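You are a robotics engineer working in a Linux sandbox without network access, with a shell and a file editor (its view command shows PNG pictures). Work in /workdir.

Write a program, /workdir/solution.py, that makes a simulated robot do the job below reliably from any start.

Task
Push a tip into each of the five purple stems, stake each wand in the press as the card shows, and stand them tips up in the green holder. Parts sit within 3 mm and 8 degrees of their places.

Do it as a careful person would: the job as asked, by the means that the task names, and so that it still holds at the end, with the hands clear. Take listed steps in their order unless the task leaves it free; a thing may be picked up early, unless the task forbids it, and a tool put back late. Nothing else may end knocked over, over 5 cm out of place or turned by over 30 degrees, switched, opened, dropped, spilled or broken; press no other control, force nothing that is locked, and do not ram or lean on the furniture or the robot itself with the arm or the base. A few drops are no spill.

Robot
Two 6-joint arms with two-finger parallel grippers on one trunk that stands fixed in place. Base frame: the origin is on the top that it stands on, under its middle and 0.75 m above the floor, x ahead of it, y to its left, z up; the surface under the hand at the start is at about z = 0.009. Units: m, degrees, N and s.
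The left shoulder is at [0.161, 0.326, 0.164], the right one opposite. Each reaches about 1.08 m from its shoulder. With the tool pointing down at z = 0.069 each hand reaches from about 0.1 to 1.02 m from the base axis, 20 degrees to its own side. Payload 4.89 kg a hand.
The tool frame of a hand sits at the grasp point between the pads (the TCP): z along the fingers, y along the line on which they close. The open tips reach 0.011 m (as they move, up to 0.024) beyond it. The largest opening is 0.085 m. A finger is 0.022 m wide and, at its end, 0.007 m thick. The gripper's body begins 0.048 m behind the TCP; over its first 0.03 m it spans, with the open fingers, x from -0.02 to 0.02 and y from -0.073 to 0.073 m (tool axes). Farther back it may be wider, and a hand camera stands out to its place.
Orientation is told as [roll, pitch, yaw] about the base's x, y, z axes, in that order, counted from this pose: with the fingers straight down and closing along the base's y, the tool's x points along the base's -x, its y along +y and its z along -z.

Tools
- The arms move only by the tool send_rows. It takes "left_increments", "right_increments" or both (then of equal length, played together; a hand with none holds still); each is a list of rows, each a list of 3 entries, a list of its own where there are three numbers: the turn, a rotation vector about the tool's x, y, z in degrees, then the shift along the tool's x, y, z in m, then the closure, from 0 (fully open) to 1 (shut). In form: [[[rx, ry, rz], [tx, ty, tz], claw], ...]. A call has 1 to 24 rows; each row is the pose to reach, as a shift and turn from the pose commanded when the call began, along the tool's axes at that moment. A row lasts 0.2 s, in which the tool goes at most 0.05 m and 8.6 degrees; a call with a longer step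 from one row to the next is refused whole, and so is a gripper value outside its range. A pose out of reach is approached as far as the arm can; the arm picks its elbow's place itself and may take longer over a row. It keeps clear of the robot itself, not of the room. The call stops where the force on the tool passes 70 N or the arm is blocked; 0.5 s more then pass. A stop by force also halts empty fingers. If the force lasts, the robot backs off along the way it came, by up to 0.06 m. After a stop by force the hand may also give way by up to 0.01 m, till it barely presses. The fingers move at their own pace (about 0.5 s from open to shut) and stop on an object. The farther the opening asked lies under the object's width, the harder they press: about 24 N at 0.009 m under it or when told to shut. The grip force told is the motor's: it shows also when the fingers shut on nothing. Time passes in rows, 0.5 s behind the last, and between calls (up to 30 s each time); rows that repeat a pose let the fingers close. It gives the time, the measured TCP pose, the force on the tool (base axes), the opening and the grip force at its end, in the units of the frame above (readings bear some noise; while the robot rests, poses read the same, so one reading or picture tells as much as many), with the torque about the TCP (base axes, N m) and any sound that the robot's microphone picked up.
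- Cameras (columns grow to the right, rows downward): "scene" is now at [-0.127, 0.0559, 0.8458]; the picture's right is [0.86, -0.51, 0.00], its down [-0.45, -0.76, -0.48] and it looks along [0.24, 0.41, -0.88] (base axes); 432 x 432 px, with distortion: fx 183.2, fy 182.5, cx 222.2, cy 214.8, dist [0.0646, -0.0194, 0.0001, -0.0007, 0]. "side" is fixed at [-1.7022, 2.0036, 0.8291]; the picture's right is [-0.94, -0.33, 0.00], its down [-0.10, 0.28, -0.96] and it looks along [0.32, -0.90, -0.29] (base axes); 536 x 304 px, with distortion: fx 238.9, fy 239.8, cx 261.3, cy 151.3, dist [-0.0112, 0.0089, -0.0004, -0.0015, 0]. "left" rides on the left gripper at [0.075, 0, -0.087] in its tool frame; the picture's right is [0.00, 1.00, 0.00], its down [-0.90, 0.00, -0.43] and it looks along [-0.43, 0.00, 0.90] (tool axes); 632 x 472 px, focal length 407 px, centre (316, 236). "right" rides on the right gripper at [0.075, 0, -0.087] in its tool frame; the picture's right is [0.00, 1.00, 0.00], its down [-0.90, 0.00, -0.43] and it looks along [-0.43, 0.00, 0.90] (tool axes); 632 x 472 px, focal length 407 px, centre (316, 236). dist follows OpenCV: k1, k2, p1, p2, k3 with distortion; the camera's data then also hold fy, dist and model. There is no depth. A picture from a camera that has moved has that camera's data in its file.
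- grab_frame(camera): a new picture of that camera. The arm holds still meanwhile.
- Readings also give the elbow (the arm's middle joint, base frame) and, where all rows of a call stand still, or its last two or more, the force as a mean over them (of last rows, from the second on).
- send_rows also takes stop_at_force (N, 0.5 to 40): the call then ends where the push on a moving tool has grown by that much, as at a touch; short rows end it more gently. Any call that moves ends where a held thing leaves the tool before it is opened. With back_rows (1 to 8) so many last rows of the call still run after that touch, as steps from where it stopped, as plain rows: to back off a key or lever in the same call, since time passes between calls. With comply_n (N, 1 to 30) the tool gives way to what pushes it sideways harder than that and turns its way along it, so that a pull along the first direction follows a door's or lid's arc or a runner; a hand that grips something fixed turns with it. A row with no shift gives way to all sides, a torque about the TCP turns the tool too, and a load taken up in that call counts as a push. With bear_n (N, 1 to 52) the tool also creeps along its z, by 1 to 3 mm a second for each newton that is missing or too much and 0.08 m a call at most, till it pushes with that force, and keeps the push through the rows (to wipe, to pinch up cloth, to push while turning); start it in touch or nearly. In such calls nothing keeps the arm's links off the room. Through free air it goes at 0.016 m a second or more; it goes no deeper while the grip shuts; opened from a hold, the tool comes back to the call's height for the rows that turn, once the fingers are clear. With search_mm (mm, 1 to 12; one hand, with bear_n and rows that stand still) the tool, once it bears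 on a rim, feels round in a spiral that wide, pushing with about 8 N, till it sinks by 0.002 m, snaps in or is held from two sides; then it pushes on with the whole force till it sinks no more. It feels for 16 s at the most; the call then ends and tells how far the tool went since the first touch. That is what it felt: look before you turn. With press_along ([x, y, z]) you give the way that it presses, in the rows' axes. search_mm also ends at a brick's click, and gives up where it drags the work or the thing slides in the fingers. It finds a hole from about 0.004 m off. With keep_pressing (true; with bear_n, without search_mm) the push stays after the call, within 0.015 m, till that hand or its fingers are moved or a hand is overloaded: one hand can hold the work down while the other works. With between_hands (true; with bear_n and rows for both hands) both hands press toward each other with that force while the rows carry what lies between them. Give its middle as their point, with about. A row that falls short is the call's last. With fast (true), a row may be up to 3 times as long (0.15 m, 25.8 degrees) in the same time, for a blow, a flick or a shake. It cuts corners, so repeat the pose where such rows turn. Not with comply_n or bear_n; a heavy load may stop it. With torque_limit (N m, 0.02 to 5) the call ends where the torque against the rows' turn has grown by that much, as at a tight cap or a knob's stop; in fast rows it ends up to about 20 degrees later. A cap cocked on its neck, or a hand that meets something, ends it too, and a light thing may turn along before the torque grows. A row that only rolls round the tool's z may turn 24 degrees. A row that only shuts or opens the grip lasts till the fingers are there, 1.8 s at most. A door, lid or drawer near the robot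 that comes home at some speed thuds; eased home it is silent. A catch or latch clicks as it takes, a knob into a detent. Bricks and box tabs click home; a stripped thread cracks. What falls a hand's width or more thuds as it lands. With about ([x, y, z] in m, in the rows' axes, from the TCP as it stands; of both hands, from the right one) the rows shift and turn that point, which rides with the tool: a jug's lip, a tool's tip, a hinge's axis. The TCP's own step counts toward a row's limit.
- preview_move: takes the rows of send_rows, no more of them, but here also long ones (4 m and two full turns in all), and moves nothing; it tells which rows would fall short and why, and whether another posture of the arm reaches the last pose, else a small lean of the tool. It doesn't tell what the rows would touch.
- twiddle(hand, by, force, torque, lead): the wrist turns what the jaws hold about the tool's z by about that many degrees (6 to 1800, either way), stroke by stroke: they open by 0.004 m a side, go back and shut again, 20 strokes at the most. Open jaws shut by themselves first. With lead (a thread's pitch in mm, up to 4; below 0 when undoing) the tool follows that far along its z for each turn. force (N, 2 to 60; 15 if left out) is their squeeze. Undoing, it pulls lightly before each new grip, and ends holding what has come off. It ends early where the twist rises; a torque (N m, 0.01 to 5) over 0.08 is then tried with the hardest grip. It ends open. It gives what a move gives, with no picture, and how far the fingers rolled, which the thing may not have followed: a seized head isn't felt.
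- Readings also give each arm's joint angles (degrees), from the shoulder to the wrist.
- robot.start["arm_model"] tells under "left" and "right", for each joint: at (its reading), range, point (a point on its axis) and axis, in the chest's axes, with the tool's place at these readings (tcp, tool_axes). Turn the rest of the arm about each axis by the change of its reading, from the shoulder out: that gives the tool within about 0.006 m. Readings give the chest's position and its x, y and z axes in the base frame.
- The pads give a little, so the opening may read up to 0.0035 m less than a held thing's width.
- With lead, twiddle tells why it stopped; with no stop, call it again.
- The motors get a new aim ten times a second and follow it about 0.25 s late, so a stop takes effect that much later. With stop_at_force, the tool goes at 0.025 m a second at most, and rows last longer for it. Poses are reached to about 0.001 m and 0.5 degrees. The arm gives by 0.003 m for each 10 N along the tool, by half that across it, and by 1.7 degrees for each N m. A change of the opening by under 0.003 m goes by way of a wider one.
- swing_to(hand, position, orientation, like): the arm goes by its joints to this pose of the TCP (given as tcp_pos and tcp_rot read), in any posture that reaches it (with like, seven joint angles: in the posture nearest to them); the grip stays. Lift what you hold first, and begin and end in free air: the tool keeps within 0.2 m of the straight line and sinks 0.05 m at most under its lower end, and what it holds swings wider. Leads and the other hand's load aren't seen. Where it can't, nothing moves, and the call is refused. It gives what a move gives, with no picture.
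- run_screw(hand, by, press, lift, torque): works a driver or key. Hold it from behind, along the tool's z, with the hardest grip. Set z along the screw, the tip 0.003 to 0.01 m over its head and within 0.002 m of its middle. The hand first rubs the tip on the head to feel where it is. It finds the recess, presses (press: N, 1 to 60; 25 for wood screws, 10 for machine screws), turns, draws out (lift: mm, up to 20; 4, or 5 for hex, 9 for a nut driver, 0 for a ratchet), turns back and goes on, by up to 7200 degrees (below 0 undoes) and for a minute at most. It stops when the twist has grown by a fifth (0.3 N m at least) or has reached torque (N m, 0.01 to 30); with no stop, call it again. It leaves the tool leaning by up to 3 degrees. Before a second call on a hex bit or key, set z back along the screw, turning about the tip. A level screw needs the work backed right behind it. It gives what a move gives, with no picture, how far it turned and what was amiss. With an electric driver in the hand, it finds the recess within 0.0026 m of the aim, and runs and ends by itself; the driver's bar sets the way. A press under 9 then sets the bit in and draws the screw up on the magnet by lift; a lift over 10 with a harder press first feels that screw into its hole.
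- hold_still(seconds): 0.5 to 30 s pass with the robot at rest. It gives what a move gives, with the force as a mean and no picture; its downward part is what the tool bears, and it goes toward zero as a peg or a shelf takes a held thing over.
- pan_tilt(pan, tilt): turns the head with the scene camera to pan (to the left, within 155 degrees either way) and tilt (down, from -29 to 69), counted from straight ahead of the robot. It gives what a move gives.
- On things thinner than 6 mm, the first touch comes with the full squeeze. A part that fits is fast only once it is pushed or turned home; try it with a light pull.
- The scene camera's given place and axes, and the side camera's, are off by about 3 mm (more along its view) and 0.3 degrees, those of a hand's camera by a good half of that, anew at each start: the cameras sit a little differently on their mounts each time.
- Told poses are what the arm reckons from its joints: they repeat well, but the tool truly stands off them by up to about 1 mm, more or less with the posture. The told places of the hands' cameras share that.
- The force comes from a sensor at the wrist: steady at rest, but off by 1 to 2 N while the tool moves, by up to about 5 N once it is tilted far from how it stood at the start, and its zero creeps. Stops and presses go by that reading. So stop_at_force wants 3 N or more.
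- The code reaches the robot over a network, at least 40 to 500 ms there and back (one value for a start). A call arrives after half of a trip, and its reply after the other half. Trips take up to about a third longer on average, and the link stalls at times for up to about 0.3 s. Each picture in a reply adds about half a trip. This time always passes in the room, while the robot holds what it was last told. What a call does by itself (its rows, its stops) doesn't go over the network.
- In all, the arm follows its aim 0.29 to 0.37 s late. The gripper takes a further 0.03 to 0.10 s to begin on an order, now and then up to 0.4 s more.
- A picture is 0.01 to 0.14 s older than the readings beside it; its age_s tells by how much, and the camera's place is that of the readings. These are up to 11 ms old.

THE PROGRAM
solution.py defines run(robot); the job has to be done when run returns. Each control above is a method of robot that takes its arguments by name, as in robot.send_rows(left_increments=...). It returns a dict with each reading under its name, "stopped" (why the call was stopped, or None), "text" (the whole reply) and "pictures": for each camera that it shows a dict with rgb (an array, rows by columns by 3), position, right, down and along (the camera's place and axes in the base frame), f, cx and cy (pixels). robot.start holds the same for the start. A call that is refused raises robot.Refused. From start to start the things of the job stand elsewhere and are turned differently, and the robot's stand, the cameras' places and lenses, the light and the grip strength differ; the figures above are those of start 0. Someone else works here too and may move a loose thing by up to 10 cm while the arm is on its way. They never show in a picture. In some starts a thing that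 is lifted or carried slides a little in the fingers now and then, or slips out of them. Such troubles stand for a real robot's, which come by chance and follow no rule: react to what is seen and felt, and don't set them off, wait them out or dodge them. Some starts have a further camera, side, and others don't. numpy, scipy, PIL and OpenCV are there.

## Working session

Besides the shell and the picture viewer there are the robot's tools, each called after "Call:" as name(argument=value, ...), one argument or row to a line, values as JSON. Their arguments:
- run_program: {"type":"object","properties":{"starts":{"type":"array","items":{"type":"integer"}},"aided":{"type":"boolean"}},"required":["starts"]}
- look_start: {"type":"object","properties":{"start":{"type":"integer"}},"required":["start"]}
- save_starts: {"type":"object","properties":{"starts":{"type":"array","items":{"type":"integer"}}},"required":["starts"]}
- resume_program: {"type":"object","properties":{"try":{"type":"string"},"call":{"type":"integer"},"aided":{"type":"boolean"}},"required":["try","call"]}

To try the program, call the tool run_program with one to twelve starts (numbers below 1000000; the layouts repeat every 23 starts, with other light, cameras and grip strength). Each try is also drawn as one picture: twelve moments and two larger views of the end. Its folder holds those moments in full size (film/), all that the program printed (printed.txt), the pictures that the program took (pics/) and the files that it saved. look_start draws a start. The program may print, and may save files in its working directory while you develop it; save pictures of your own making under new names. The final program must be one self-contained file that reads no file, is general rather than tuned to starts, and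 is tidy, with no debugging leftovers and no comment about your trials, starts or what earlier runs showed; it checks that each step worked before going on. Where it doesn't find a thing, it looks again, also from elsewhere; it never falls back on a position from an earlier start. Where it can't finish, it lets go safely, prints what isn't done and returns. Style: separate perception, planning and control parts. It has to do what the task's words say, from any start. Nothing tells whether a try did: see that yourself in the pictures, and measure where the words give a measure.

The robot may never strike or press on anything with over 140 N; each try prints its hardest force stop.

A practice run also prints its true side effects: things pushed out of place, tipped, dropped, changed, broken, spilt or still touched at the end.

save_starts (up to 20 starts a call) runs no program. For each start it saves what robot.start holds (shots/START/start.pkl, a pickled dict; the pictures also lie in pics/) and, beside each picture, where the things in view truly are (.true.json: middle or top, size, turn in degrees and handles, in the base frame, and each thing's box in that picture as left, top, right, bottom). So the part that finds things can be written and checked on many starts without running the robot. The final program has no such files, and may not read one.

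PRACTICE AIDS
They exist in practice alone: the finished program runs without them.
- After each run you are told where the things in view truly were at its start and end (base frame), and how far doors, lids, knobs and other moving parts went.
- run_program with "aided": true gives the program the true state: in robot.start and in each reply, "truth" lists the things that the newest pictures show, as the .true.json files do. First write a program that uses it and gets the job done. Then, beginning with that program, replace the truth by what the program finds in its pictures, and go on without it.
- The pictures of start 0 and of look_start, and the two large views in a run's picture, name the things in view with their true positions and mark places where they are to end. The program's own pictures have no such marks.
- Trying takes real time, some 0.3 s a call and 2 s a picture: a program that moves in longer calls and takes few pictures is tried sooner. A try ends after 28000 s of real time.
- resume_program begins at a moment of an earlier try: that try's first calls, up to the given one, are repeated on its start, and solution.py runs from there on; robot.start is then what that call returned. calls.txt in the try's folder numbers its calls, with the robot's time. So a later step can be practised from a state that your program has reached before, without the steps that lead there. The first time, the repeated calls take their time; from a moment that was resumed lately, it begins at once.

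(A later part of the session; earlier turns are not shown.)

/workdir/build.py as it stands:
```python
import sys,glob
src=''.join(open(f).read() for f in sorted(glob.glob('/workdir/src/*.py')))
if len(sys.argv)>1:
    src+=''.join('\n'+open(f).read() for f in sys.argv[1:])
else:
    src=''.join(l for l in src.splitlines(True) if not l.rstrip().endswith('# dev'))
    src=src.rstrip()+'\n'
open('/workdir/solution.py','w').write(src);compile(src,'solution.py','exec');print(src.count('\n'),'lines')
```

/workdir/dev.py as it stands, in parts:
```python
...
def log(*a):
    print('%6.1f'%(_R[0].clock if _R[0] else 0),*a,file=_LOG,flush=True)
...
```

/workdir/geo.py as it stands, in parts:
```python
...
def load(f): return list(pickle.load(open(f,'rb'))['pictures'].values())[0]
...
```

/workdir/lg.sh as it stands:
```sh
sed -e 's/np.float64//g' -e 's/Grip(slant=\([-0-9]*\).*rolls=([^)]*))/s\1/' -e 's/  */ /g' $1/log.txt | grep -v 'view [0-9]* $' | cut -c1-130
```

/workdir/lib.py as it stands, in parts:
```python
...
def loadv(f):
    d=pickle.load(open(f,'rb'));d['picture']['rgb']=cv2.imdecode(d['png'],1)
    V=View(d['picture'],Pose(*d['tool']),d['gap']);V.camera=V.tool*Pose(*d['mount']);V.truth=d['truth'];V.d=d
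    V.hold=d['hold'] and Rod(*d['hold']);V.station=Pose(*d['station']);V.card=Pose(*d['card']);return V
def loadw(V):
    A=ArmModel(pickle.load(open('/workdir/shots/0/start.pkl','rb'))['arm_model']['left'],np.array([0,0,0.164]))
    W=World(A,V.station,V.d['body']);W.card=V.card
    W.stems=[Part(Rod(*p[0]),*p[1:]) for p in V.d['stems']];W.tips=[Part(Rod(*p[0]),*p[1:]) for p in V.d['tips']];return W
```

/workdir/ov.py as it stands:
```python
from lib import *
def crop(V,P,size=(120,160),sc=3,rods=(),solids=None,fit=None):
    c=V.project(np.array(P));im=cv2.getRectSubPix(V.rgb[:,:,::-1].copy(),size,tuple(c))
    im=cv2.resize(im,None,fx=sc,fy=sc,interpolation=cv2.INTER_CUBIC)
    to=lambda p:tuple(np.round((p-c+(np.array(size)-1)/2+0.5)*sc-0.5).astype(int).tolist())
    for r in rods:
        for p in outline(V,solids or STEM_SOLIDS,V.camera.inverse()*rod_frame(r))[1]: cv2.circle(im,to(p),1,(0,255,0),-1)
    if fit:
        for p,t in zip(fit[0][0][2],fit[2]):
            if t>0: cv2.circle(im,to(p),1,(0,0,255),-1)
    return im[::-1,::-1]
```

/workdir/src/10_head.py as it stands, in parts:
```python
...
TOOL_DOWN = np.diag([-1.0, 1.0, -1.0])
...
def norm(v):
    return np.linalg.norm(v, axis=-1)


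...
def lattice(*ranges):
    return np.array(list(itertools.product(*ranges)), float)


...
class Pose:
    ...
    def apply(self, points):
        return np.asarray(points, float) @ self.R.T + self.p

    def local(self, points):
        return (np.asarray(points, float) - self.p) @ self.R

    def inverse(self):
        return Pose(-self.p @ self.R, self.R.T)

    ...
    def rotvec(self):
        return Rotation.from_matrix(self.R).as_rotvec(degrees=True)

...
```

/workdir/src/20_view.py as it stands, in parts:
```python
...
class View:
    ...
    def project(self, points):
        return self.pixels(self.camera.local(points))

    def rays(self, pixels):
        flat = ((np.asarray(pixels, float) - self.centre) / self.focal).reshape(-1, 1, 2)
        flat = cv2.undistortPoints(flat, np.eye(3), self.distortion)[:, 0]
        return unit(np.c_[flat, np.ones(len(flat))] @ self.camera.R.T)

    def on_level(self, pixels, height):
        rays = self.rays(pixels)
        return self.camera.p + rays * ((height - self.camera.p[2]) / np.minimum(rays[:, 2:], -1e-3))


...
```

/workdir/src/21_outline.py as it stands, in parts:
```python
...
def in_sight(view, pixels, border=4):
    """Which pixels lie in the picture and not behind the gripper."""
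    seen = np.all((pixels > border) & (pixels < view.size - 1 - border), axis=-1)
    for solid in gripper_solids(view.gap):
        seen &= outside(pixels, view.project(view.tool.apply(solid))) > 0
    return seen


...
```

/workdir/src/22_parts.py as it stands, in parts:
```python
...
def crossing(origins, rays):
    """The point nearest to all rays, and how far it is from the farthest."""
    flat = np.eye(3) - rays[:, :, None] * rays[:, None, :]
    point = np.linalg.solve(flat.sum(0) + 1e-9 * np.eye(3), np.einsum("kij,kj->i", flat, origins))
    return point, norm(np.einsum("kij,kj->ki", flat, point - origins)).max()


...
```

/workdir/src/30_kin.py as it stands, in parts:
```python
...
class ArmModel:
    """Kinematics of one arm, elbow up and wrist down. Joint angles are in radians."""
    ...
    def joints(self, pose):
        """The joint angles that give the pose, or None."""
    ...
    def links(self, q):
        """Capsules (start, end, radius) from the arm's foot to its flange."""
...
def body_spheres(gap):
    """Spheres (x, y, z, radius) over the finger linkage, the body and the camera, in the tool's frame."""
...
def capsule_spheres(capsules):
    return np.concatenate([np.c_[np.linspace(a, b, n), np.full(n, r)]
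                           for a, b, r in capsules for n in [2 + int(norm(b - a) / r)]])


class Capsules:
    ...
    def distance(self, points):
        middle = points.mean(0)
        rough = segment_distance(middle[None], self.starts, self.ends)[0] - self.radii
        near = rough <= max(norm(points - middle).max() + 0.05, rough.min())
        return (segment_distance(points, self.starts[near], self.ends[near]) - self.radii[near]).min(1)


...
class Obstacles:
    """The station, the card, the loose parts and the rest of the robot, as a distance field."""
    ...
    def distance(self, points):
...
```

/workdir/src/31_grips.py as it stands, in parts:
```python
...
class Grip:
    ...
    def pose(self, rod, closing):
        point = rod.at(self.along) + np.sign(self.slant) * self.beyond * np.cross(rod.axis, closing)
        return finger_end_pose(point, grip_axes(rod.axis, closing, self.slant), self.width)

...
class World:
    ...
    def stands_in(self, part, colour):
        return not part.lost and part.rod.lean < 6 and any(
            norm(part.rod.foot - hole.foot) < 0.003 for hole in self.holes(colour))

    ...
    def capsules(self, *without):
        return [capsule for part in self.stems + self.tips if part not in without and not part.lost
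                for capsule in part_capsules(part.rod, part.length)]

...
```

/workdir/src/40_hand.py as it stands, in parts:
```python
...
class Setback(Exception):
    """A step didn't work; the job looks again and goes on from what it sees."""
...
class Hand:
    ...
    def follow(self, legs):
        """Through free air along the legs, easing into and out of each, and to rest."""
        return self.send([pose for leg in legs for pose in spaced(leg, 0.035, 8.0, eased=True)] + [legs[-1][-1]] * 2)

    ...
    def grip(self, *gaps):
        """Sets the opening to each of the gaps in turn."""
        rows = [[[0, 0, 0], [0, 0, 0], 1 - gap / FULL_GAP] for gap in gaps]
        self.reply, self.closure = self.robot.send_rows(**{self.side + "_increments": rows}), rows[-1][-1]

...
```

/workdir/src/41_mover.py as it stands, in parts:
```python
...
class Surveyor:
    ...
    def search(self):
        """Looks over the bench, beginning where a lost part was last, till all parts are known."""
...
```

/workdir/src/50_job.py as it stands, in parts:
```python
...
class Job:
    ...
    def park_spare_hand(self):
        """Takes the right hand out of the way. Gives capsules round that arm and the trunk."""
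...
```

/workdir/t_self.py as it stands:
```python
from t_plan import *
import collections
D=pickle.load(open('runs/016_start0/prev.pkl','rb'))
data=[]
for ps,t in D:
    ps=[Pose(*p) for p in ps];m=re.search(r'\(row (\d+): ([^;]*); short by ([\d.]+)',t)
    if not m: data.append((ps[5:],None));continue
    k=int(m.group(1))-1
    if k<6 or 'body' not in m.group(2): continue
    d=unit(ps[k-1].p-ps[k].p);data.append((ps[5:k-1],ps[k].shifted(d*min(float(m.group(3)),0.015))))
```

Call:
run_program(
  starts=[3,7,13],
  aided=true,
)

```text
start 3: the program ran to its end; ended at 280 s after 153 calls; force stops 0; side effects: none; picture: runs/035_start3/film.png
truly, at the start (base frame, m): purple stem middle [0.167, 0.729, 0.027], turned 151.0 degrees; purple stem middle [0.152, 0.78, 0.027], turned -61.0 degrees; purple stem middle [0.369, 0.833, 0.027], turned -158.0 degrees; purple stem middle [0.202, 0.738, 0.027], turned -96.0 degrees; doe foot tip middle [0.226, 0.775, 0.028], turned 90.0 degrees; doe foot tip middle [0.268, 0.775, 0.028], turned 90.0 degrees; doe foot tip middle [0.31, 0.775, 0.028], turned 90.0 degrees; batch press air lever middle [0.486, 0.22, 0.044], turned to 0.0 degrees (shut 90.0, open 0.0)
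truly, at the end (base frame, m): purple stem middle [0.167, 0.729, 0.027], turned 151.0 degrees; purple stem middle [0.442, 0.735, 0.027], turned 20.0 degrees; purple stem middle [0.152, 0.78, 0.027], turned -61.0 degrees; purple stem middle [0.369, 0.833, 0.027], turned -158.0 degrees; purple stem middle [0.202, 0.738, 0.027], turned -96.0 degrees; doe foot tip middle [0.226, 0.775, 0.028], turned 90.0 degrees; doe foot tip middle [0.268, 0.775, 0.028], turned 90.0 degrees; doe foot tip middle [0.31, 0.775, 0.028], turned 89.0 degrees; doe foot tip middle [0.352, 0.775, 0.028], turned 90.0 degrees; doe foot tip middle [0.394, 0.775, 0.028], turned 90.0 degrees; staking card middle [0.579, 0.635, 0.12], turned -93.0 degrees; sample set leaflet middle [0.249, 0.608, -0.207], turned -90.0 degrees
truly, parts that move: batch press air lever turns from 90 (shut) to 0 (open) degrees: 0 at the start, 0 to 0 on the way, 0 at the end; light switch rocker turns from -7 (shut) to 7 (open) degrees: 7 at the start, 7 to 7 on the way, 7 at the end; second light switch rocker turns from -7 (shut) to 7 (open) degrees: 7 at the start, 7 to 7 on the way, 7 at the end
Stopping: end.
Not done: of five stems, 5 lack a tip, 5 aren't staked and 5 don't stand in the green holder.

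start 7: the program ran to its end; ended at 280 s after 153 calls; force stops 0; side effects: none; picture: runs/035_start7/film.png
truly, at the start (base frame, m): purple stem middle [0.341, 0.767, 0.027], turned 75.0 degrees; purple stem middle [0.167, 0.585, 0.027], turned -52.0 degrees; purple stem middle [0.369, 0.625, 0.027], turned 92.0 degrees; purple stem middle [0.447, 0.626, 0.027], turned 137.0 degrees; purple stem middle [0.387, 0.582, 0.027], turned 159.0 degrees; doe foot tip middle [0.226, 0.725, 0.028], turned 90.0 degrees; doe foot tip middle [0.268, 0.725, 0.028], turned 90.0 degrees; doe foot tip middle [0.31, 0.725, 0.028], turned 90.0 degrees; doe foot tip middle [0.352, 0.725, 0.028], turned 90.0 degrees; doe foot tip middle [0.394, 0.725, 0.028], turned 90.0 degrees; batch press air lever middle [0.486, 0.17, 0.044], turned to 0.0 degrees (shut 90.0, open 0.0)
truly, at the end (base frame, m): purple stem middle [0.341, 0.767, 0.027], turned 75.0 degrees; purple stem middle [0.167, 0.585, 0.027], turned -52.0 degrees; purple stem middle [0.369, 0.625, 0.027], turned 92.0 degrees; purple stem middle [0.447, 0.626, 0.027], turned 137.0 degrees; purple stem middle [0.387, 0.582, 0.027], turned 159.0 degrees; doe foot tip middle [0.226, 0.725, 0.028], turned 90.0 degrees; doe foot tip middle [0.268, 0.725, 0.028], turned 90.0 degrees; doe foot tip middle [0.31, 0.725, 0.028], turned 90.0 degrees; doe foot tip middle [0.352, 0.725, 0.028], turned 90.0 degrees; doe foot tip middle [0.394, 0.725, 0.028], turned 90.0 degrees; staking card middle [0.594, 0.595, 0.12], turned -90.0 degrees; sample set leaflet middle [0.249, 0.558, -0.207], turned -90.0 degrees
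truly, parts that move: batch press air lever turns from 90 (shut) to 0 (open) degrees: 0 at the start, 0 to 0 on the way, 0 at the end; batch press trigger slides from 0 (shut) to 3 (open) mm: -0 at the start, -0 to -0 on the way, -0 at the end; second light switch rocker turns from -7 (shut) to 7 (open) degrees: 7 at the start, 7 to 7 on the way, 7 at the end
Stopping: end.
Not done: of five stems, 5 lack a tip, 5 aren't staked and 5 don't stand in the green holder.

start 13: the program ran to its end; ended at 261 s after 153 calls; force stops 0; side effects: none; picture: runs/035_start13/film.png
truly, at the start (base frame, m): purple stem middle [0.473, 0.745, 0.027], turned 176.0 degrees; purple stem middle [0.385, 0.723, 0.027], turned 105.0 degrees; purple stem middle [0.399, 0.662, 0.027], turned -157.0 degrees; purple stem middle [0.163, 0.725, 0.027], turned -177.0 degrees; purple stem middle [0.128, 0.774, 0.027], turned 151.0 degrees; doe foot tip middle [0.226, 0.825, 0.028], turned 90.0 degrees; doe foot tip middle [0.268, 0.825, 0.028], turned 90.0 degrees; doe foot tip middle [0.31, 0.825, 0.028], turned 90.0 degrees; doe foot tip middle [0.352, 0.825, 0.028], turned 90.0 degrees; doe foot tip middle [0.394, 0.825, 0.028], turned 90.0 degrees; batch press air lever middle [0.486, 0.27, 0.044], turned to 0.0 degrees (shut 90.0, open 0.0)
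truly, at the end (base frame, m): purple stem middle [0.473, 0.745, 0.027], turned 176.0 degrees; purple stem middle [0.385, 0.723, 0.027], turned 105.0 degrees; purple stem middle [0.399, 0.662, 0.027], turned -157.0 degrees; purple stem middle [0.163, 0.725, 0.027], turned -177.0 degrees; purple stem middle [0.128, 0.774, 0.027], turned 151.0 degrees; doe foot tip middle [0.226, 0.825, 0.028], turned 90.0 degrees; doe foot tip middle [0.268, 0.825, 0.028], turned 90.0 degrees; doe foot tip middle [0.31, 0.825, 0.028], turned 90.0 degrees; doe foot tip middle [0.352, 0.825, 0.028], turned 90.0 degrees; doe foot tip middle [0.394, 0.825, 0.028], turned 90.0 degrees; staking card middle [0.602, 0.698, 0.12], turned -89.0 degrees; sample set leaflet middle [0.249, 0.659, -0.207], turned -90.0 degrees
truly, parts that move: batch press air lever turns from 90 (shut) to 0 (open) degrees: 0 at the start, 0 to 0 on the way, 0 at the end
Stopping: end.
Not done: of five stems, 5 lack a tip, 5 aren't staked and 5 don't stand in the green holder.
```

```bash
cd /workdir; paste <(grep -e first -e ' (' runs/035_start3/log.txt | cut -c8-) <(grep -e first -e ' (' runs/035_start7/log.txt | sed 's/.*[)t] /| /') <(grep -e first -e ' (' runs/035_start13/log.txt | sed 's/.*[)t] /| /')
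```

```text
first after dry shut 7.3	| 4.0	| 5.0
(14,) 0/5.9 7/5.5 7/5.5 7/5.5	| 4/5.7 4/5.7 3/5.7 4/5.7	| 0/5.9 6/5.6 5/5.6 5/5.6
(50, 14) 2/5.5 8/5.5 40/5.5 40/5.5	| 1/5.7 3/5.7 2/5.7 4/5.7	| 1/5.6 5/5.6 29/5.6 29/5.6
(21, 14) 0/5.9 8/5.5 7/5.5 8/5.5	| 0/6.1 4/5.7 4/5.7 3/5.7	| 0/5.9 5/5.6 6/5.6 6/5.6
(21,) 0/5.9 7/5.5 7/5.5 8/5.5	| 4/5.7 4/5.7 4/5.7 4/5.7	| 0/5.9 5/5.6 5/5.6 6/5.6
(18,) 0/5.9 7/5.5 7/5.5 7/5.5	| 4/5.7 4/5.7 4/5.7 4/5.7	| 0/5.9 5/5.6 5/5.6 6/5.6
(11,) 0/5.9 8/5.5 7/5.5 8/5.5	| 4/5.7 3/5.7 4/5.7 4/5.7	| 0/5.9 5/5.6 5/5.6 6/5.6
(0, 14) 0/5.9 7/5.5 8/5.5 7/5.5	| 5/5.7 4/5.7 4/5.7 4/5.7	| 0/5.9 5/5.6 6/5.6 6/5.6
(50, 10, 14) 1/5.5 40/5.5 7/5.5 40/5.5	| 2/5.7 4/5.7 5/5.7 3/5.7	| 2/5.6 4/5.6 5/5.6 29/5.6
(0, 21, 18) 0/5.9 7/5.5 7/5.5 7/5.5	| 0/6.1 4/5.7 4/5.7 4/5.7	| 0/5.9 5/5.6 6/5.6 5/5.6
(0, 21, 10, 14) 0/5.9 7/5.5 7/5.5 7/5.5	| 0/6.1 4/5.7 5/5.7 4/5.7	| 0/5.9 6/5.6 5/5.6 5/5.6
(9,) 2/5.5 7/5.5 8/5.5 11/5.5	| 2/5.7 2/5.7 4/5.7 4/5.7	| 4/5.6 6/5.6 5/5.6 5/5.6
```

```bash
cd /workdir
cat > x.py <<'EOF'
from lib import *
def last(r,n):
    return loadv([f for f in sorted(glob.glob('runs/%s/v*.pkl'%r)) if int(f[-7:-4])<=n][-1])
for r,n in (('028_start8',135),('028_start9',125),('028_start7',335)):
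    V=last(r,n);W=loadw(V);print(r,W.station.p,'card',W.station.local(W.card.p),W.card.rotvec())
    for p in W.stems:
        if not (W.stands_in(p,'yellow') or W.stands_in(p,'green')): print('  ',W.station.local(p.rod.foot),p.rod.axis,p.lost)
EOF
python3 x.py; ./lg.sh runs/028_start8 | sed -n 3,24p | cut -c1-100; awk '$2>227 && $2<233' runs/028_start5/trace.txt | cut -c1-100
```

```text
028_start8 [ 0.2499  0.4699 -0.0002] card [0.2654 0.2146 0.    ] [0.     0.     1.9865]
   [-0.0246  0.1948 -0.0006] [-0.0021 -0.0131  0.9999] False
028_start9 [ 0.2496  0.4196 -0.0006] card [0.266  0.2055 0.    ] [0.     0.     0.0083]
   [0.1022 0.2851 0.0126] [-0.0016  0.0029  1.    ] True
   [-0.0455  0.2465  0.0091] [-0.3552 -0.9348  0.    ] False
028_start7 [ 0.2497  0.3699 -0.0002] card [0.254  0.2225 0.    ] [0.     0.     0.0102]
   [ 0.1485 -0.1786  0.0092] [0.8973 0.4415 0.    ] False
 46.1 stem? [0.1979 0.8731 0.0002] [ 0. -0. 1.] 0.98 [1. 0. 1. 0.9 0.8]
 46.1 flat? [0.1979 0.8731 0. ] 0.98
 46.1 stem? [0.4362 0.7309 0.0001] [-0. -0. 1.] 0.99 [1. 0.7 0. 0. 1. ]
 46.1 flat? [0.436 0.7309 0.0001] 0.99
 46.1 stem? [0.1507 0.6919 0.0003] [0.01 0. 1. ] 1.0 [0. 0. 0.7 1. 1. ]
 46.1 flat? [0.1508 0.6919 0.0001] 0.99
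 46.1 stem? [ 0.1562 0.863 -0.0004] [0.01 0. 1. ] 0.98 [0. 0. 1. 1. 0.]
 46.1 flat? [ 0.1567 0.863 -0.0001] 0.97
 64.3 stem? [ 0.4365 0.7309 -0.0003] [-0. 0. 1.] 0.99 [0. 1. 1.]
 64.3 flat? [ 0.4364 0.731 -0.0002] 0.99
 64.3 stem? [ 0.151 0.6919 -0.0001] [0. 0. 1.] 0.97 [0.7 0. 0.8]
 64.3 flat? [ 0.1511 0.6919 -0. ] 0.97
 64.3 stem? [0.1932 0.8798 0.0118] [ 0.55 -0.7 0.46] 0.56 [ 0.4 -0. 0.8]
 73.7 stem? [0.1876 0.8741 0.0038] [ 0.57 -0.05 0.82] 0.56 [1. 0.6]
 80.0 stem? [ 0.1978 0.873 -0.0001] [0. 0. 1.] 0.98 [1. 0.5 1. ]
 80.0 flat? [ 0.1978 0.8731 -0. ] 0.98
 89.3 stem? [ 0.1509 0.6919 -0.0005] [0. 0. 1.] 1.0 [1. 1.]
 89.3 flat? [ 0.151 0.6921 -0.0002] 1.0
 95.8 stem? [ 0.1509 0.6921 -0.0002] [0. 0. 1.] 1.0 [1. 1. 1.]
 95.8 flat? [ 0.1511 0.6921 -0.0001] 1.0
 95.8 stem? [0.1555 0.8704 0.0097] [ 0.2 -0.75 0.62] 0.48 [1. 0. 1.]
 95.8 stem? [0.1988 0.8697 0.0079] [-0.03 -0.4 0.92] 0.74 [0.5 0. 1. ]
73 227.8 4 [232.5 324.4  57.5] [0.0, -30.2, -135.0] [0.2, -1.2, -0.1] 0.0056 23.1 
74 229.9 6 [232.7 324.3  87.7] [0.0, -30.2, -135.0] [0.8, -1.0, -1.1] 0.0056 22.9 
75 231.7 20 [232.2 324.2 153.2] [0.0, -30.0, -135.0] [0.7, -0.6, -1.2] 0.0056 23.0 
76 232.8 3 [232.3 324.3 153.3] [0.0, -29.9, -135.0] [0.2, -0.8, -1.1] 0.0056 23.2 
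```

```bash
cd /workdir && cat >> ov.py <<'EOF'
def wire(V,P,size=(300,240),sc=2,draw=True):
    c=V.project(np.array(P));im=cv2.getRectSubPix(V.rgb[:,:,::-1].copy(),size,tuple(c));im=cv2.resize(im,None,fx=sc,fy=sc,interpolation=cv2.INTER_CUBIC)
    to=lambda p:tuple(np.round((V.project(p)-c+(np.array(size)-1)/2+0.5)*sc-0.5).clip(-9999,9999).astype(int).tolist())
    ob=Obstacles(V.station,V.card)
    for b in ob.boxes if draw else []:
        if np.ptp(b[2:4])>0.5: continue
        C=lattice(b[0:2],b[2:4],b[4:6])
        for i,j in itertools.combinations(range(8),2):
            if (C[i]!=C[j]).sum()==1 and min(V.camera.local(V.station.apply(C[[i,j]]))[:,2])>0.02: cv2.line(im,to(V.station.apply(C[i])),to(V.station.apply(C[j])),(0,255,0),1)
    for a,b in zip(ob.capsules.starts,ob.capsules.ends) if draw else []: cv2.line(im,to(a),to(b),(0,0,255),1)
    return im
def showing(r,P,n=3,lo=0):
    out=[]
    for f in sorted(glob.glob('/workdir/runs/%s/v*.pkl'%r)):
        if int(f[-7:-4])<lo: continue
        V=loadv(f);px=V.project(np.array([P]))
        if in_sight(V,px,50)[0] and V.gap>0.07: out.append((norm(V.camera.p-P),f,V))
    return [v for _,f,v in sorted(out,key=lambda x:x[0])[:n]]
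EOF
cat > x.py <<'EOF'
from ov import *
P=np.array([0.2253,0.6647,0.03]);Q=np.array([0.422,0.202,0.012])
a=[wire(V,P,(240,200),2,k>0) for k,V in enumerate(showing('028_start8',P,3,22))]
b=[wire(V,Q,(240,200),2,k>0) for k,V in enumerate(showing('028_start7',Q,3,300))]
cv2.imwrite('v/a.png',np.vstack([np.hstack(a),np.hstack(b)]))
EOF
python3 x.py
```

```text
Traceback (most recent call last):
  File "/workdir/x.py", line 5, in <module>
    cv2.imwrite('v/a.png',np.vstack([np.hstack(a),np.hstack(b)]))
                          ~~~~~~~~~^^^^^^^^^^^^^^^^^^^^^^^^^^^^^
ValueError: all the input array dimensions except for the concatenation axis must match exactly, but along dimension 1, the array at index 0 has size 1440 and the array at index 1 has size 960
```

View /workdir/v/a.png

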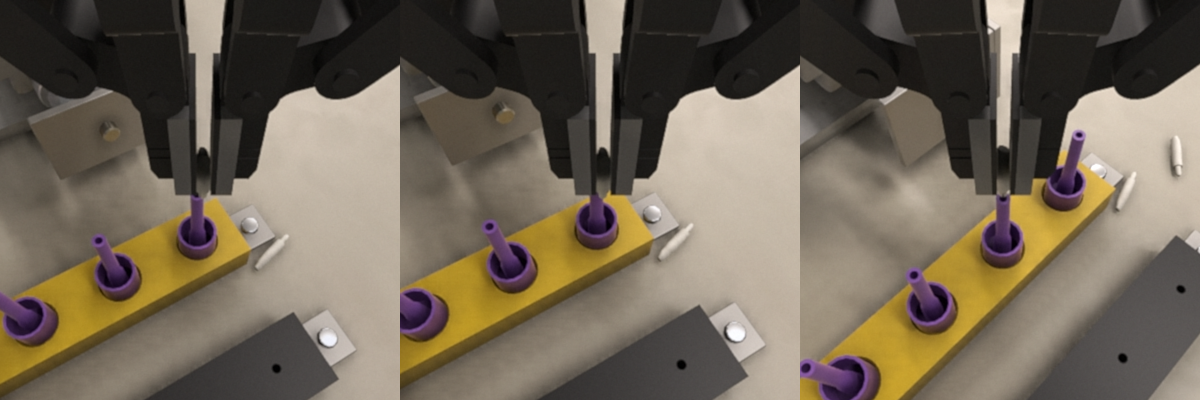

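```bash
cd /workdir && sed -i 's/np.hstack(b)\]/np.hstack((b*3)[:3])]/' x.py && python3 x.py
```

```text
(no output)
```

View /workdir/v/a.png

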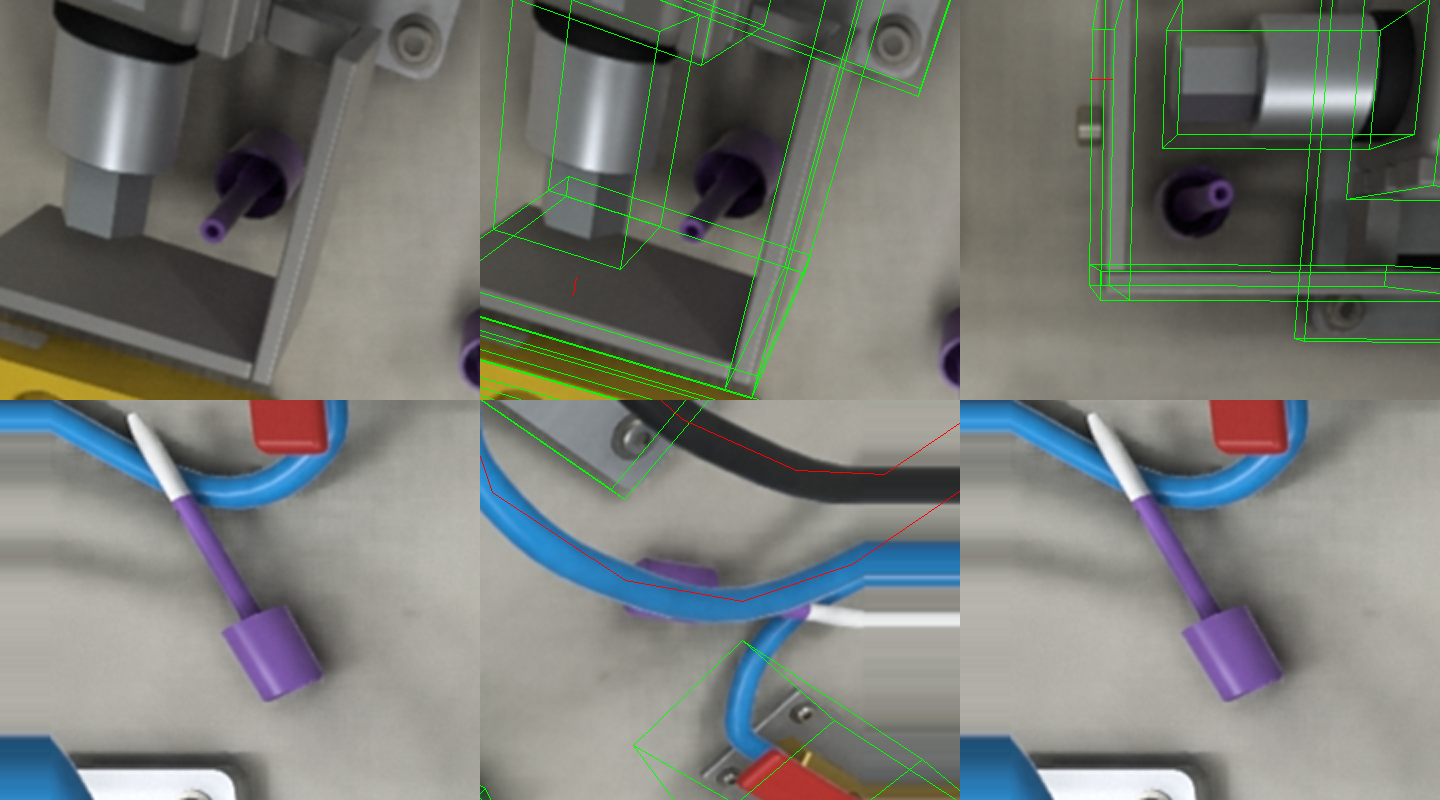

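```bash
cd /workdir && cat > x.py <<'EOF'
from ov import *
S=np.array([0.25,0.42,0])
Vs=[loadv(f) for r in (3,9) for f in sorted(glob.glob('runs/028_start%d/v*.pkl'%r))[6:]]
Vs=[V for V in Vs if V.gap>0.07];pickle.dump(len(Vs),open('/tmp/n','wb'))
ims=[]
for P in ((0.2,-0.13,0.01),(0.2,-0.27,0.01),(0.04,-0.09,0.01)):
    c=sorted(Vs,key=lambda V:norm(V.project(S+P)-V.centre))
    a=c[0];b=next(V for V in c if norm(V.camera.p-a.camera.p)>0.1)
    print(Vs.index(a),Vs.index(b))
    ims.append(np.hstack([wire(V,V.camera.apply((0,0,1)),(632,472),1) for V in (a,b)]))
cv2.imwrite('v/a.png',np.vstack(ims))
EOF
python3 x.py
```

```text
35 199
207 44
195 194
```

View /workdir/v/a.png

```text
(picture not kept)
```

```bash
cd /workdir && cat > x.py <<'EOF'
from ov import *
S=np.array([0.25,0.42,0])
fs=[f for r in (3,9) for f in sorted(glob.glob('runs/028_start%d/v*.pkl'%r))[6:]]
fs=[f for f in fs if pickle.load(open(f,'rb'))['gap']>0.07]
V={k:loadv(fs[k]) for k in (35,199,207,44)}
def curve(a,pa,b,pb):
    pb=np.array(pb,float);d=np.concatenate([np.linspace(p,q,20) for p,q in zip(pb,pb[1:])])
    for p in pa:
        r=V[a].rays([p])[0];c=[crossing(np.array([V[a].camera.p,V[b].camera.p]),np.array([r,s])) for s in V[b].rays(d)]
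        c=[x for x in c if -0.003<x[0][2]<0.06] or c
        P,m=min(c,key=lambda x:x[1]);print((P-S).round(3),round(m*1000,1))
curve(35,[(330,143),(370,175),(395,205),(393,240),(380,290),(382,330),(405,352)],199,[(258,298),(240,250),(238,210),(270,170),(315,135),(340,95),(343,60),(338,42)])
print();curve(44,[(286,5),(290,70),(305,110),(335,133)],207,[(190,385),(215,357),(248,330),(255,308),(240,295),(215,291)])
print();curve(44,[(508,72),(560,52),(625,40)],207,[(112,255),(60,232),(0,197)])
for a,b in (((318,148),(253,318)),((330,175),(250,337)),((380,112),(212,270)),((498,62),(112,245)),((360,75),(228,243)),((475,28),(130,215))):
    print(crossing(np.array([V[44].camera.p,V[207].camera.p]),np.array([V[44].rays([a])[0],V[207].rays([b])[0]]))[0]-S)
print(V[44].on_level([(452,284)],0.003)-S,V[44].on_level([(452,284)],0.006)-S,V[207].on_level([(237,75)],0.003)-S,V[207].on_level([(237,75)],0.006)-S)
# self-collision case of start 5
W=loadw(loadv(sorted(glob.glob('runs/028_start5/v*.pkl'))[8]));A=W.arm
for z in (0.12,0.14,0.1535,0.17,0.185):
    p=Pose(np.array([0.2322,0.3242,z]),Rotation.from_euler('xyz',[0,-30,-135],degrees=True).as_matrix()@TOOL_DOWN);q=A.joints(p);L=A.links(q);B=body_spheres(0.0056)
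    print(z,np.degrees(q).round(0),[round(1000*(Capsules([l]).distance(p.apply(B[:,:3]))-B[:,3]).min()) for l in L[:5]],[[round(1000*(Capsules([l]).distance(s[:,:3])-s[:,3]).min()) for l in L[:3]] for s in [capsule_spheres([m]) for m in L[5:]]])
EOF
python3 x.py
```

```text
[ 0.207 -0.043  0.012] 0.2
[ 0.221 -0.066  0.013] 0.2
[ 0.229 -0.09   0.009] 0.1
[ 0.222 -0.089  0.044] 0.1
[ 0.206 -0.141  0.013] 0.1
[ 0.2   -0.167  0.02 ] 0.0
[ 0.211 -0.152  0.056] 0.1

[ 0.208 -0.138  0.001] 0.2
[ 0.2   -0.164  0.009] 0.0
[ 0.202 -0.18   0.026] 0.0
[ 0.211 -0.197  0.018] 0.0

[ 0.296 -0.199  0.013] 0.3
[ 0.321 -0.199  0.008] 0.2
[ 0.352 -0.206  0.003] 0.1
[ 0.2025 -0.1964  0.0327]
[ 0.2041 -0.2025  0.0544]
[ 0.2351 -0.1989  0.002 ]
[ 0.2968 -0.1959  0.0009]
[ 0.2325 -0.1877 -0.0508]
[ 0.3051 -0.1862 -0.0521]
[[ 0.2499 -0.3201  0.003 ]] [[ 0.2495 -0.3175  0.006 ]] [[ 0.2487 -0.3197  0.003 ]] [[ 0.2483 -0.3203  0.006 ]]
0.12 [  29.  -33.  144.   82.   82. -166.] [103, 31, 44, 374, 118] [[213, 145, 134], [238, 145, 124], [189, 109, 121]]
0.14 [  29.  -35.  142.   78.   82. -166.] [113, 31, 43, 366, 118] [[231, 162, 148], [254, 163, 139], [202, 120, 132]]
0.1535 [  29.  -35.  140.   76.   82. -166.] [119, 32, 44, 360, 118] [[244, 174, 157], [265, 175, 148], [211, 128, 140]]
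0.17 [  29.  -36.  138.   73.   82. -166.] [128, 36, 48, 354, 118] [[259, 189, 168], [278, 189, 160], [223, 138, 149]]
0.185 [  29.  -37.  136.   70.   82. -166.] [137, 41, 53, 348, 118] [[273, 202, 179], [291, 202, 170], [234, 148, 158]]
```

```bash
cd /workdir && cat t_self2.py | head -30; python3 -c "
import cv2
im=cv2.imread('start0/pics/000_side.png');print(im.shape);cv2.imwrite('v/a.png',cv2.resize(im[40:230,60:280],None,fx=3,fy=3,interpolation=cv2.INTER_CUBIC))"
```

```text
from t_self import *
from scipy.optimize import least_squares
A.LOW=A.LOW-9;A.HIGH=A.HIGH+9
B=np.r_[body_spheres(0.085),np.c_[finger_points(0.085)[::3],np.zeros(len(finger_points(0.085)[::3]))]]
def prep(p):
    q=A.joints(p);left,elbow,wrist,centre,_=A._chain(q);return p.apply(B[:,:3]),left,elbow,wrist,np.degrees(q)
bd=[prep(b) for ok,b in data if b];bd=[b for b in bd if b[4][2]<158]
ok=[prep(o[-1]) for o,b in data if o and A.joints(o[-1]) is not None]
def dist(x,d):
    b,left,elbow,wrist,q=d;side=-A.shoulder_offset*left
    S=np.array([A.base*(1,1,0),A.base,A.base+x[5]*side,elbow]);E=np.array([A.base*(1,1,0)+x[6]*Z,A.base+x[4]*side,elbow+x[5]*side,wrist])
    return (segment_distance(b,S,E)-B[:,3:]-x[:4]).min(0)
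x0=np.array([0.095,0.085,0.075,0.07,1.0,1.0,0.1])
f=least_squares(lambda x:np.r_[[dist(x,d).min() for d in bd],[min(dist(x,d).min(),0) for d in ok],(x-x0)*0.01],x0,loss='soft_l1',f_scale=0.002,x_scale=x0)
print(f.x);r=np.array([dist(f.x,d) for d in bd]);print(np.percentile(r.min(1),[0,5,25,50,75,95,100]),np.bincount(r.argmin(1)))
for k in np.argsort(-r.min(1))[:8]: print(r[k],bd[k][4].round())
print(np.percentile([dist(f.x,d) for d in ok],[0,2],axis=0))
(304, 536, 3)
```

View /workdir/v/a.png

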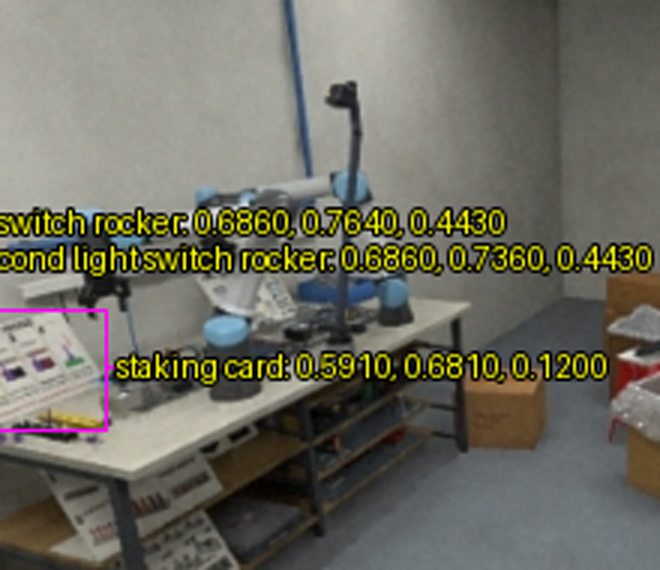

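```bash
cd /workdir && cat > e1.py <<'EOF'
def experiment(self):
    import re
    start=self.robot.start;body=self.park_spare_hand();h=self.hand
    A=ArmModel(start["arm_model"]["left"], np.array(start["chest position"]))
    def Q(pan,lift,el): return np.radians([pan,lift,el,lift+el,90,0])
    def line(a,b,n): return [A.pose(a+(b-a)*s) for s in np.linspace(0,1,n)]
    for pan in (0,10,20,30,45,60,80,100,120):
        h.follow([line(A.joints(h.aim),Q(pan,0,105),30)])
        for el in (135,150):
            a,b=Q(pan,0,105),Q(pan,-60,el);P=line(a,b,25)[1:]
            rows=[[s.rotvec().tolist(),s.p.tolist(),0] for s in (h.aim.inverse()*p for p in P)]
            t=self.robot.preview_move(left_increments=rows)['text'];m=re.search(r'row (\d+): ([^;]*)',t)
            if m:
                q=a+(b-a)*int(m[1])/24;L=A.links(q);log(pan,el,m[2],np.degrees(q[1]).round(1),L[3][0].round(3),L[3][1].round(3),A.pose(q).p.round(2))
            else: log(pan,el,'free')
    log(start['pictures']['scene']['position'])
    raise Setback('end')
Job.prepare=experiment
EOF
python3 build.py dev.py e1.py
```

```text
1955 lines
```

Call:
run_program(
  starts=[5],
  aided=true,
)

```text
start 5: the program ran to its end; ended at 38 s after 30 calls; force stops 0; side effects: none; picture: runs/036_start5/film.png
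truly, at the start (base frame, m): purple stem middle [0.443, 0.454, 0.027], turned 11.0 degrees; purple stem middle [0.225, 0.316, 0.027], turned 94.0 degrees; purple stem middle [0.484, 0.321, 0.027], turned -90.0 degrees; purple stem middle [0.331, 0.258, 0.027], turned -59.0 degrees; purple stem middle [0.444, 0.32, 0.027], turned 72.0 degrees; batch press trigger middle [0.213, 0.073, 0.035], slid to -0.0 (shut 0.0, open 0.003); batch press air lever middle [0.486, -0.13, 0.044], turned to 0.0 degrees (shut 90.0, open 0.0); staking card middle [0.594, 0.295, 0.12], turned -90.0 degrees; second light switch rocker middle [0.686, 0.337, 0.443], turned to 7.0 degrees (shut -7.0, open 7.0)
truly, at the end (base frame, m): purple stem middle [0.443, 0.454, 0.027], turned 11.0 degrees; purple stem middle [0.225, 0.316, 0.027], turned 94.0 degrees; purple stem middle [0.484, 0.321, 0.027], turned -90.0 degrees; purple stem middle [0.331, 0.258, 0.027], turned -59.0 degrees; purple stem middle [0.444, 0.32, 0.027], turned 72.0 degrees
truly, parts that move: batch press trigger slides from 0 (shut) to 3 (open) mm: -0 at the start, -0 to -0 on the way, -0 at the end; batch press air lever turns from 90 (shut) to 0 (open) degrees: 0 at the start, 0 to 0 on the way, 0 at the end; second light switch rocker turns from -7 (shut) to 7 (open) degrees: 7 at the start, 7 to 7 on the way, 7 at the end; light switch rocker turns from -7 (shut) to 7 (open) degrees: 7 at the start, 7 to 7 on the way, 7 at the end
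Stopping: end.
Not done: of five stems, 5 lack a tip, 5 aren't staked and 5 don't stand in the green holder.
```

```bash
cd /workdir && ./lg.sh runs/036_start5; python3 -c "
import pickle,numpy as np
print([np.round(pickle.load(open('shots/%d/start.pkl'%k,'rb'))['pictures']['scene']['position'],2).tolist() for k in (0,1,2,3,4,5,11,15)])"
```

```text
 13.9 0 135 free
 13.9 0 150 the arm would meet the robot's body -57.5 [-0.299 0.268 0.392] [-0.299 0.42 0.392] [0.19 0.29 0.15]
 16.7 10 135 free
 16.7 10 150 the arm would meet the robot's body -57.5 [-0.267 0.208 0.392] [-0.293 0.358 0.392] [0.21 0.31 0.15]
 19.5 20 135 free
 19.5 20 150 the arm would meet the robot's body -57.5 [-0.225 0.155 0.392] [-0.277 0.298 0.392] [0.23 0.34 0.15]
 22.3 30 135 free
 22.3 30 150 the arm would meet the robot's body -57.5 [-0.175 0.109 0.392] [-0.251 0.241 0.392] [0.24 0.37 0.15]
 25.3 45 135 free
 25.3 45 150 the arm would meet the robot's body -57.5 [-0.086 0.059 0.392] [-0.194 0.167 0.392] [0.25 0.42 0.15]
 28.3 60 135 free
 28.3 60 150 the arm would meet the robot's body -57.5 [0.012 0.034 0.392] [-0.119 0.11 0.392] [0.24 0.47 0.15]
 31.4 80 135 free
 31.4 80 150 the arm would meet the robot's body -57.5 [0.147 0.041 0.392] [-0.002 0.067 0.392] [0.21 0.53 0.15]
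 34.6 100 135 free
 34.6 100 150 the arm would meet the robot's body -57.5 [0.271 0.093 0.392] [0.122 0.067 0.392] [0.17 0.57 0.15]
 37.8 120 135 free
 37.8 120 150 the arm would meet the robot's body -57.5 [0.37 0.186 0.392] [0.239 0.11 0.392] [0.11 0.6 0.15]
 37.8 [-0.0944 0.0161 0.8486]
 37.8 PRINT Stopping: end.
 37.8 PRINT Not done: of five stems, 5 lack a tip, 5 aren't staked and 5 don't stand in the green holder.
[[-0.13, 0.06, 0.85], [-0.1, 0.05, 0.87], [-0.11, 0.01, 0.84], [-0.12, 0.06, 0.85], [-0.1, 0.04, 0.85], [-0.09, 0.02, 0.85], [-0.09, 0.01, 0.85], [-0.1, 0.02, 0.84]]
```

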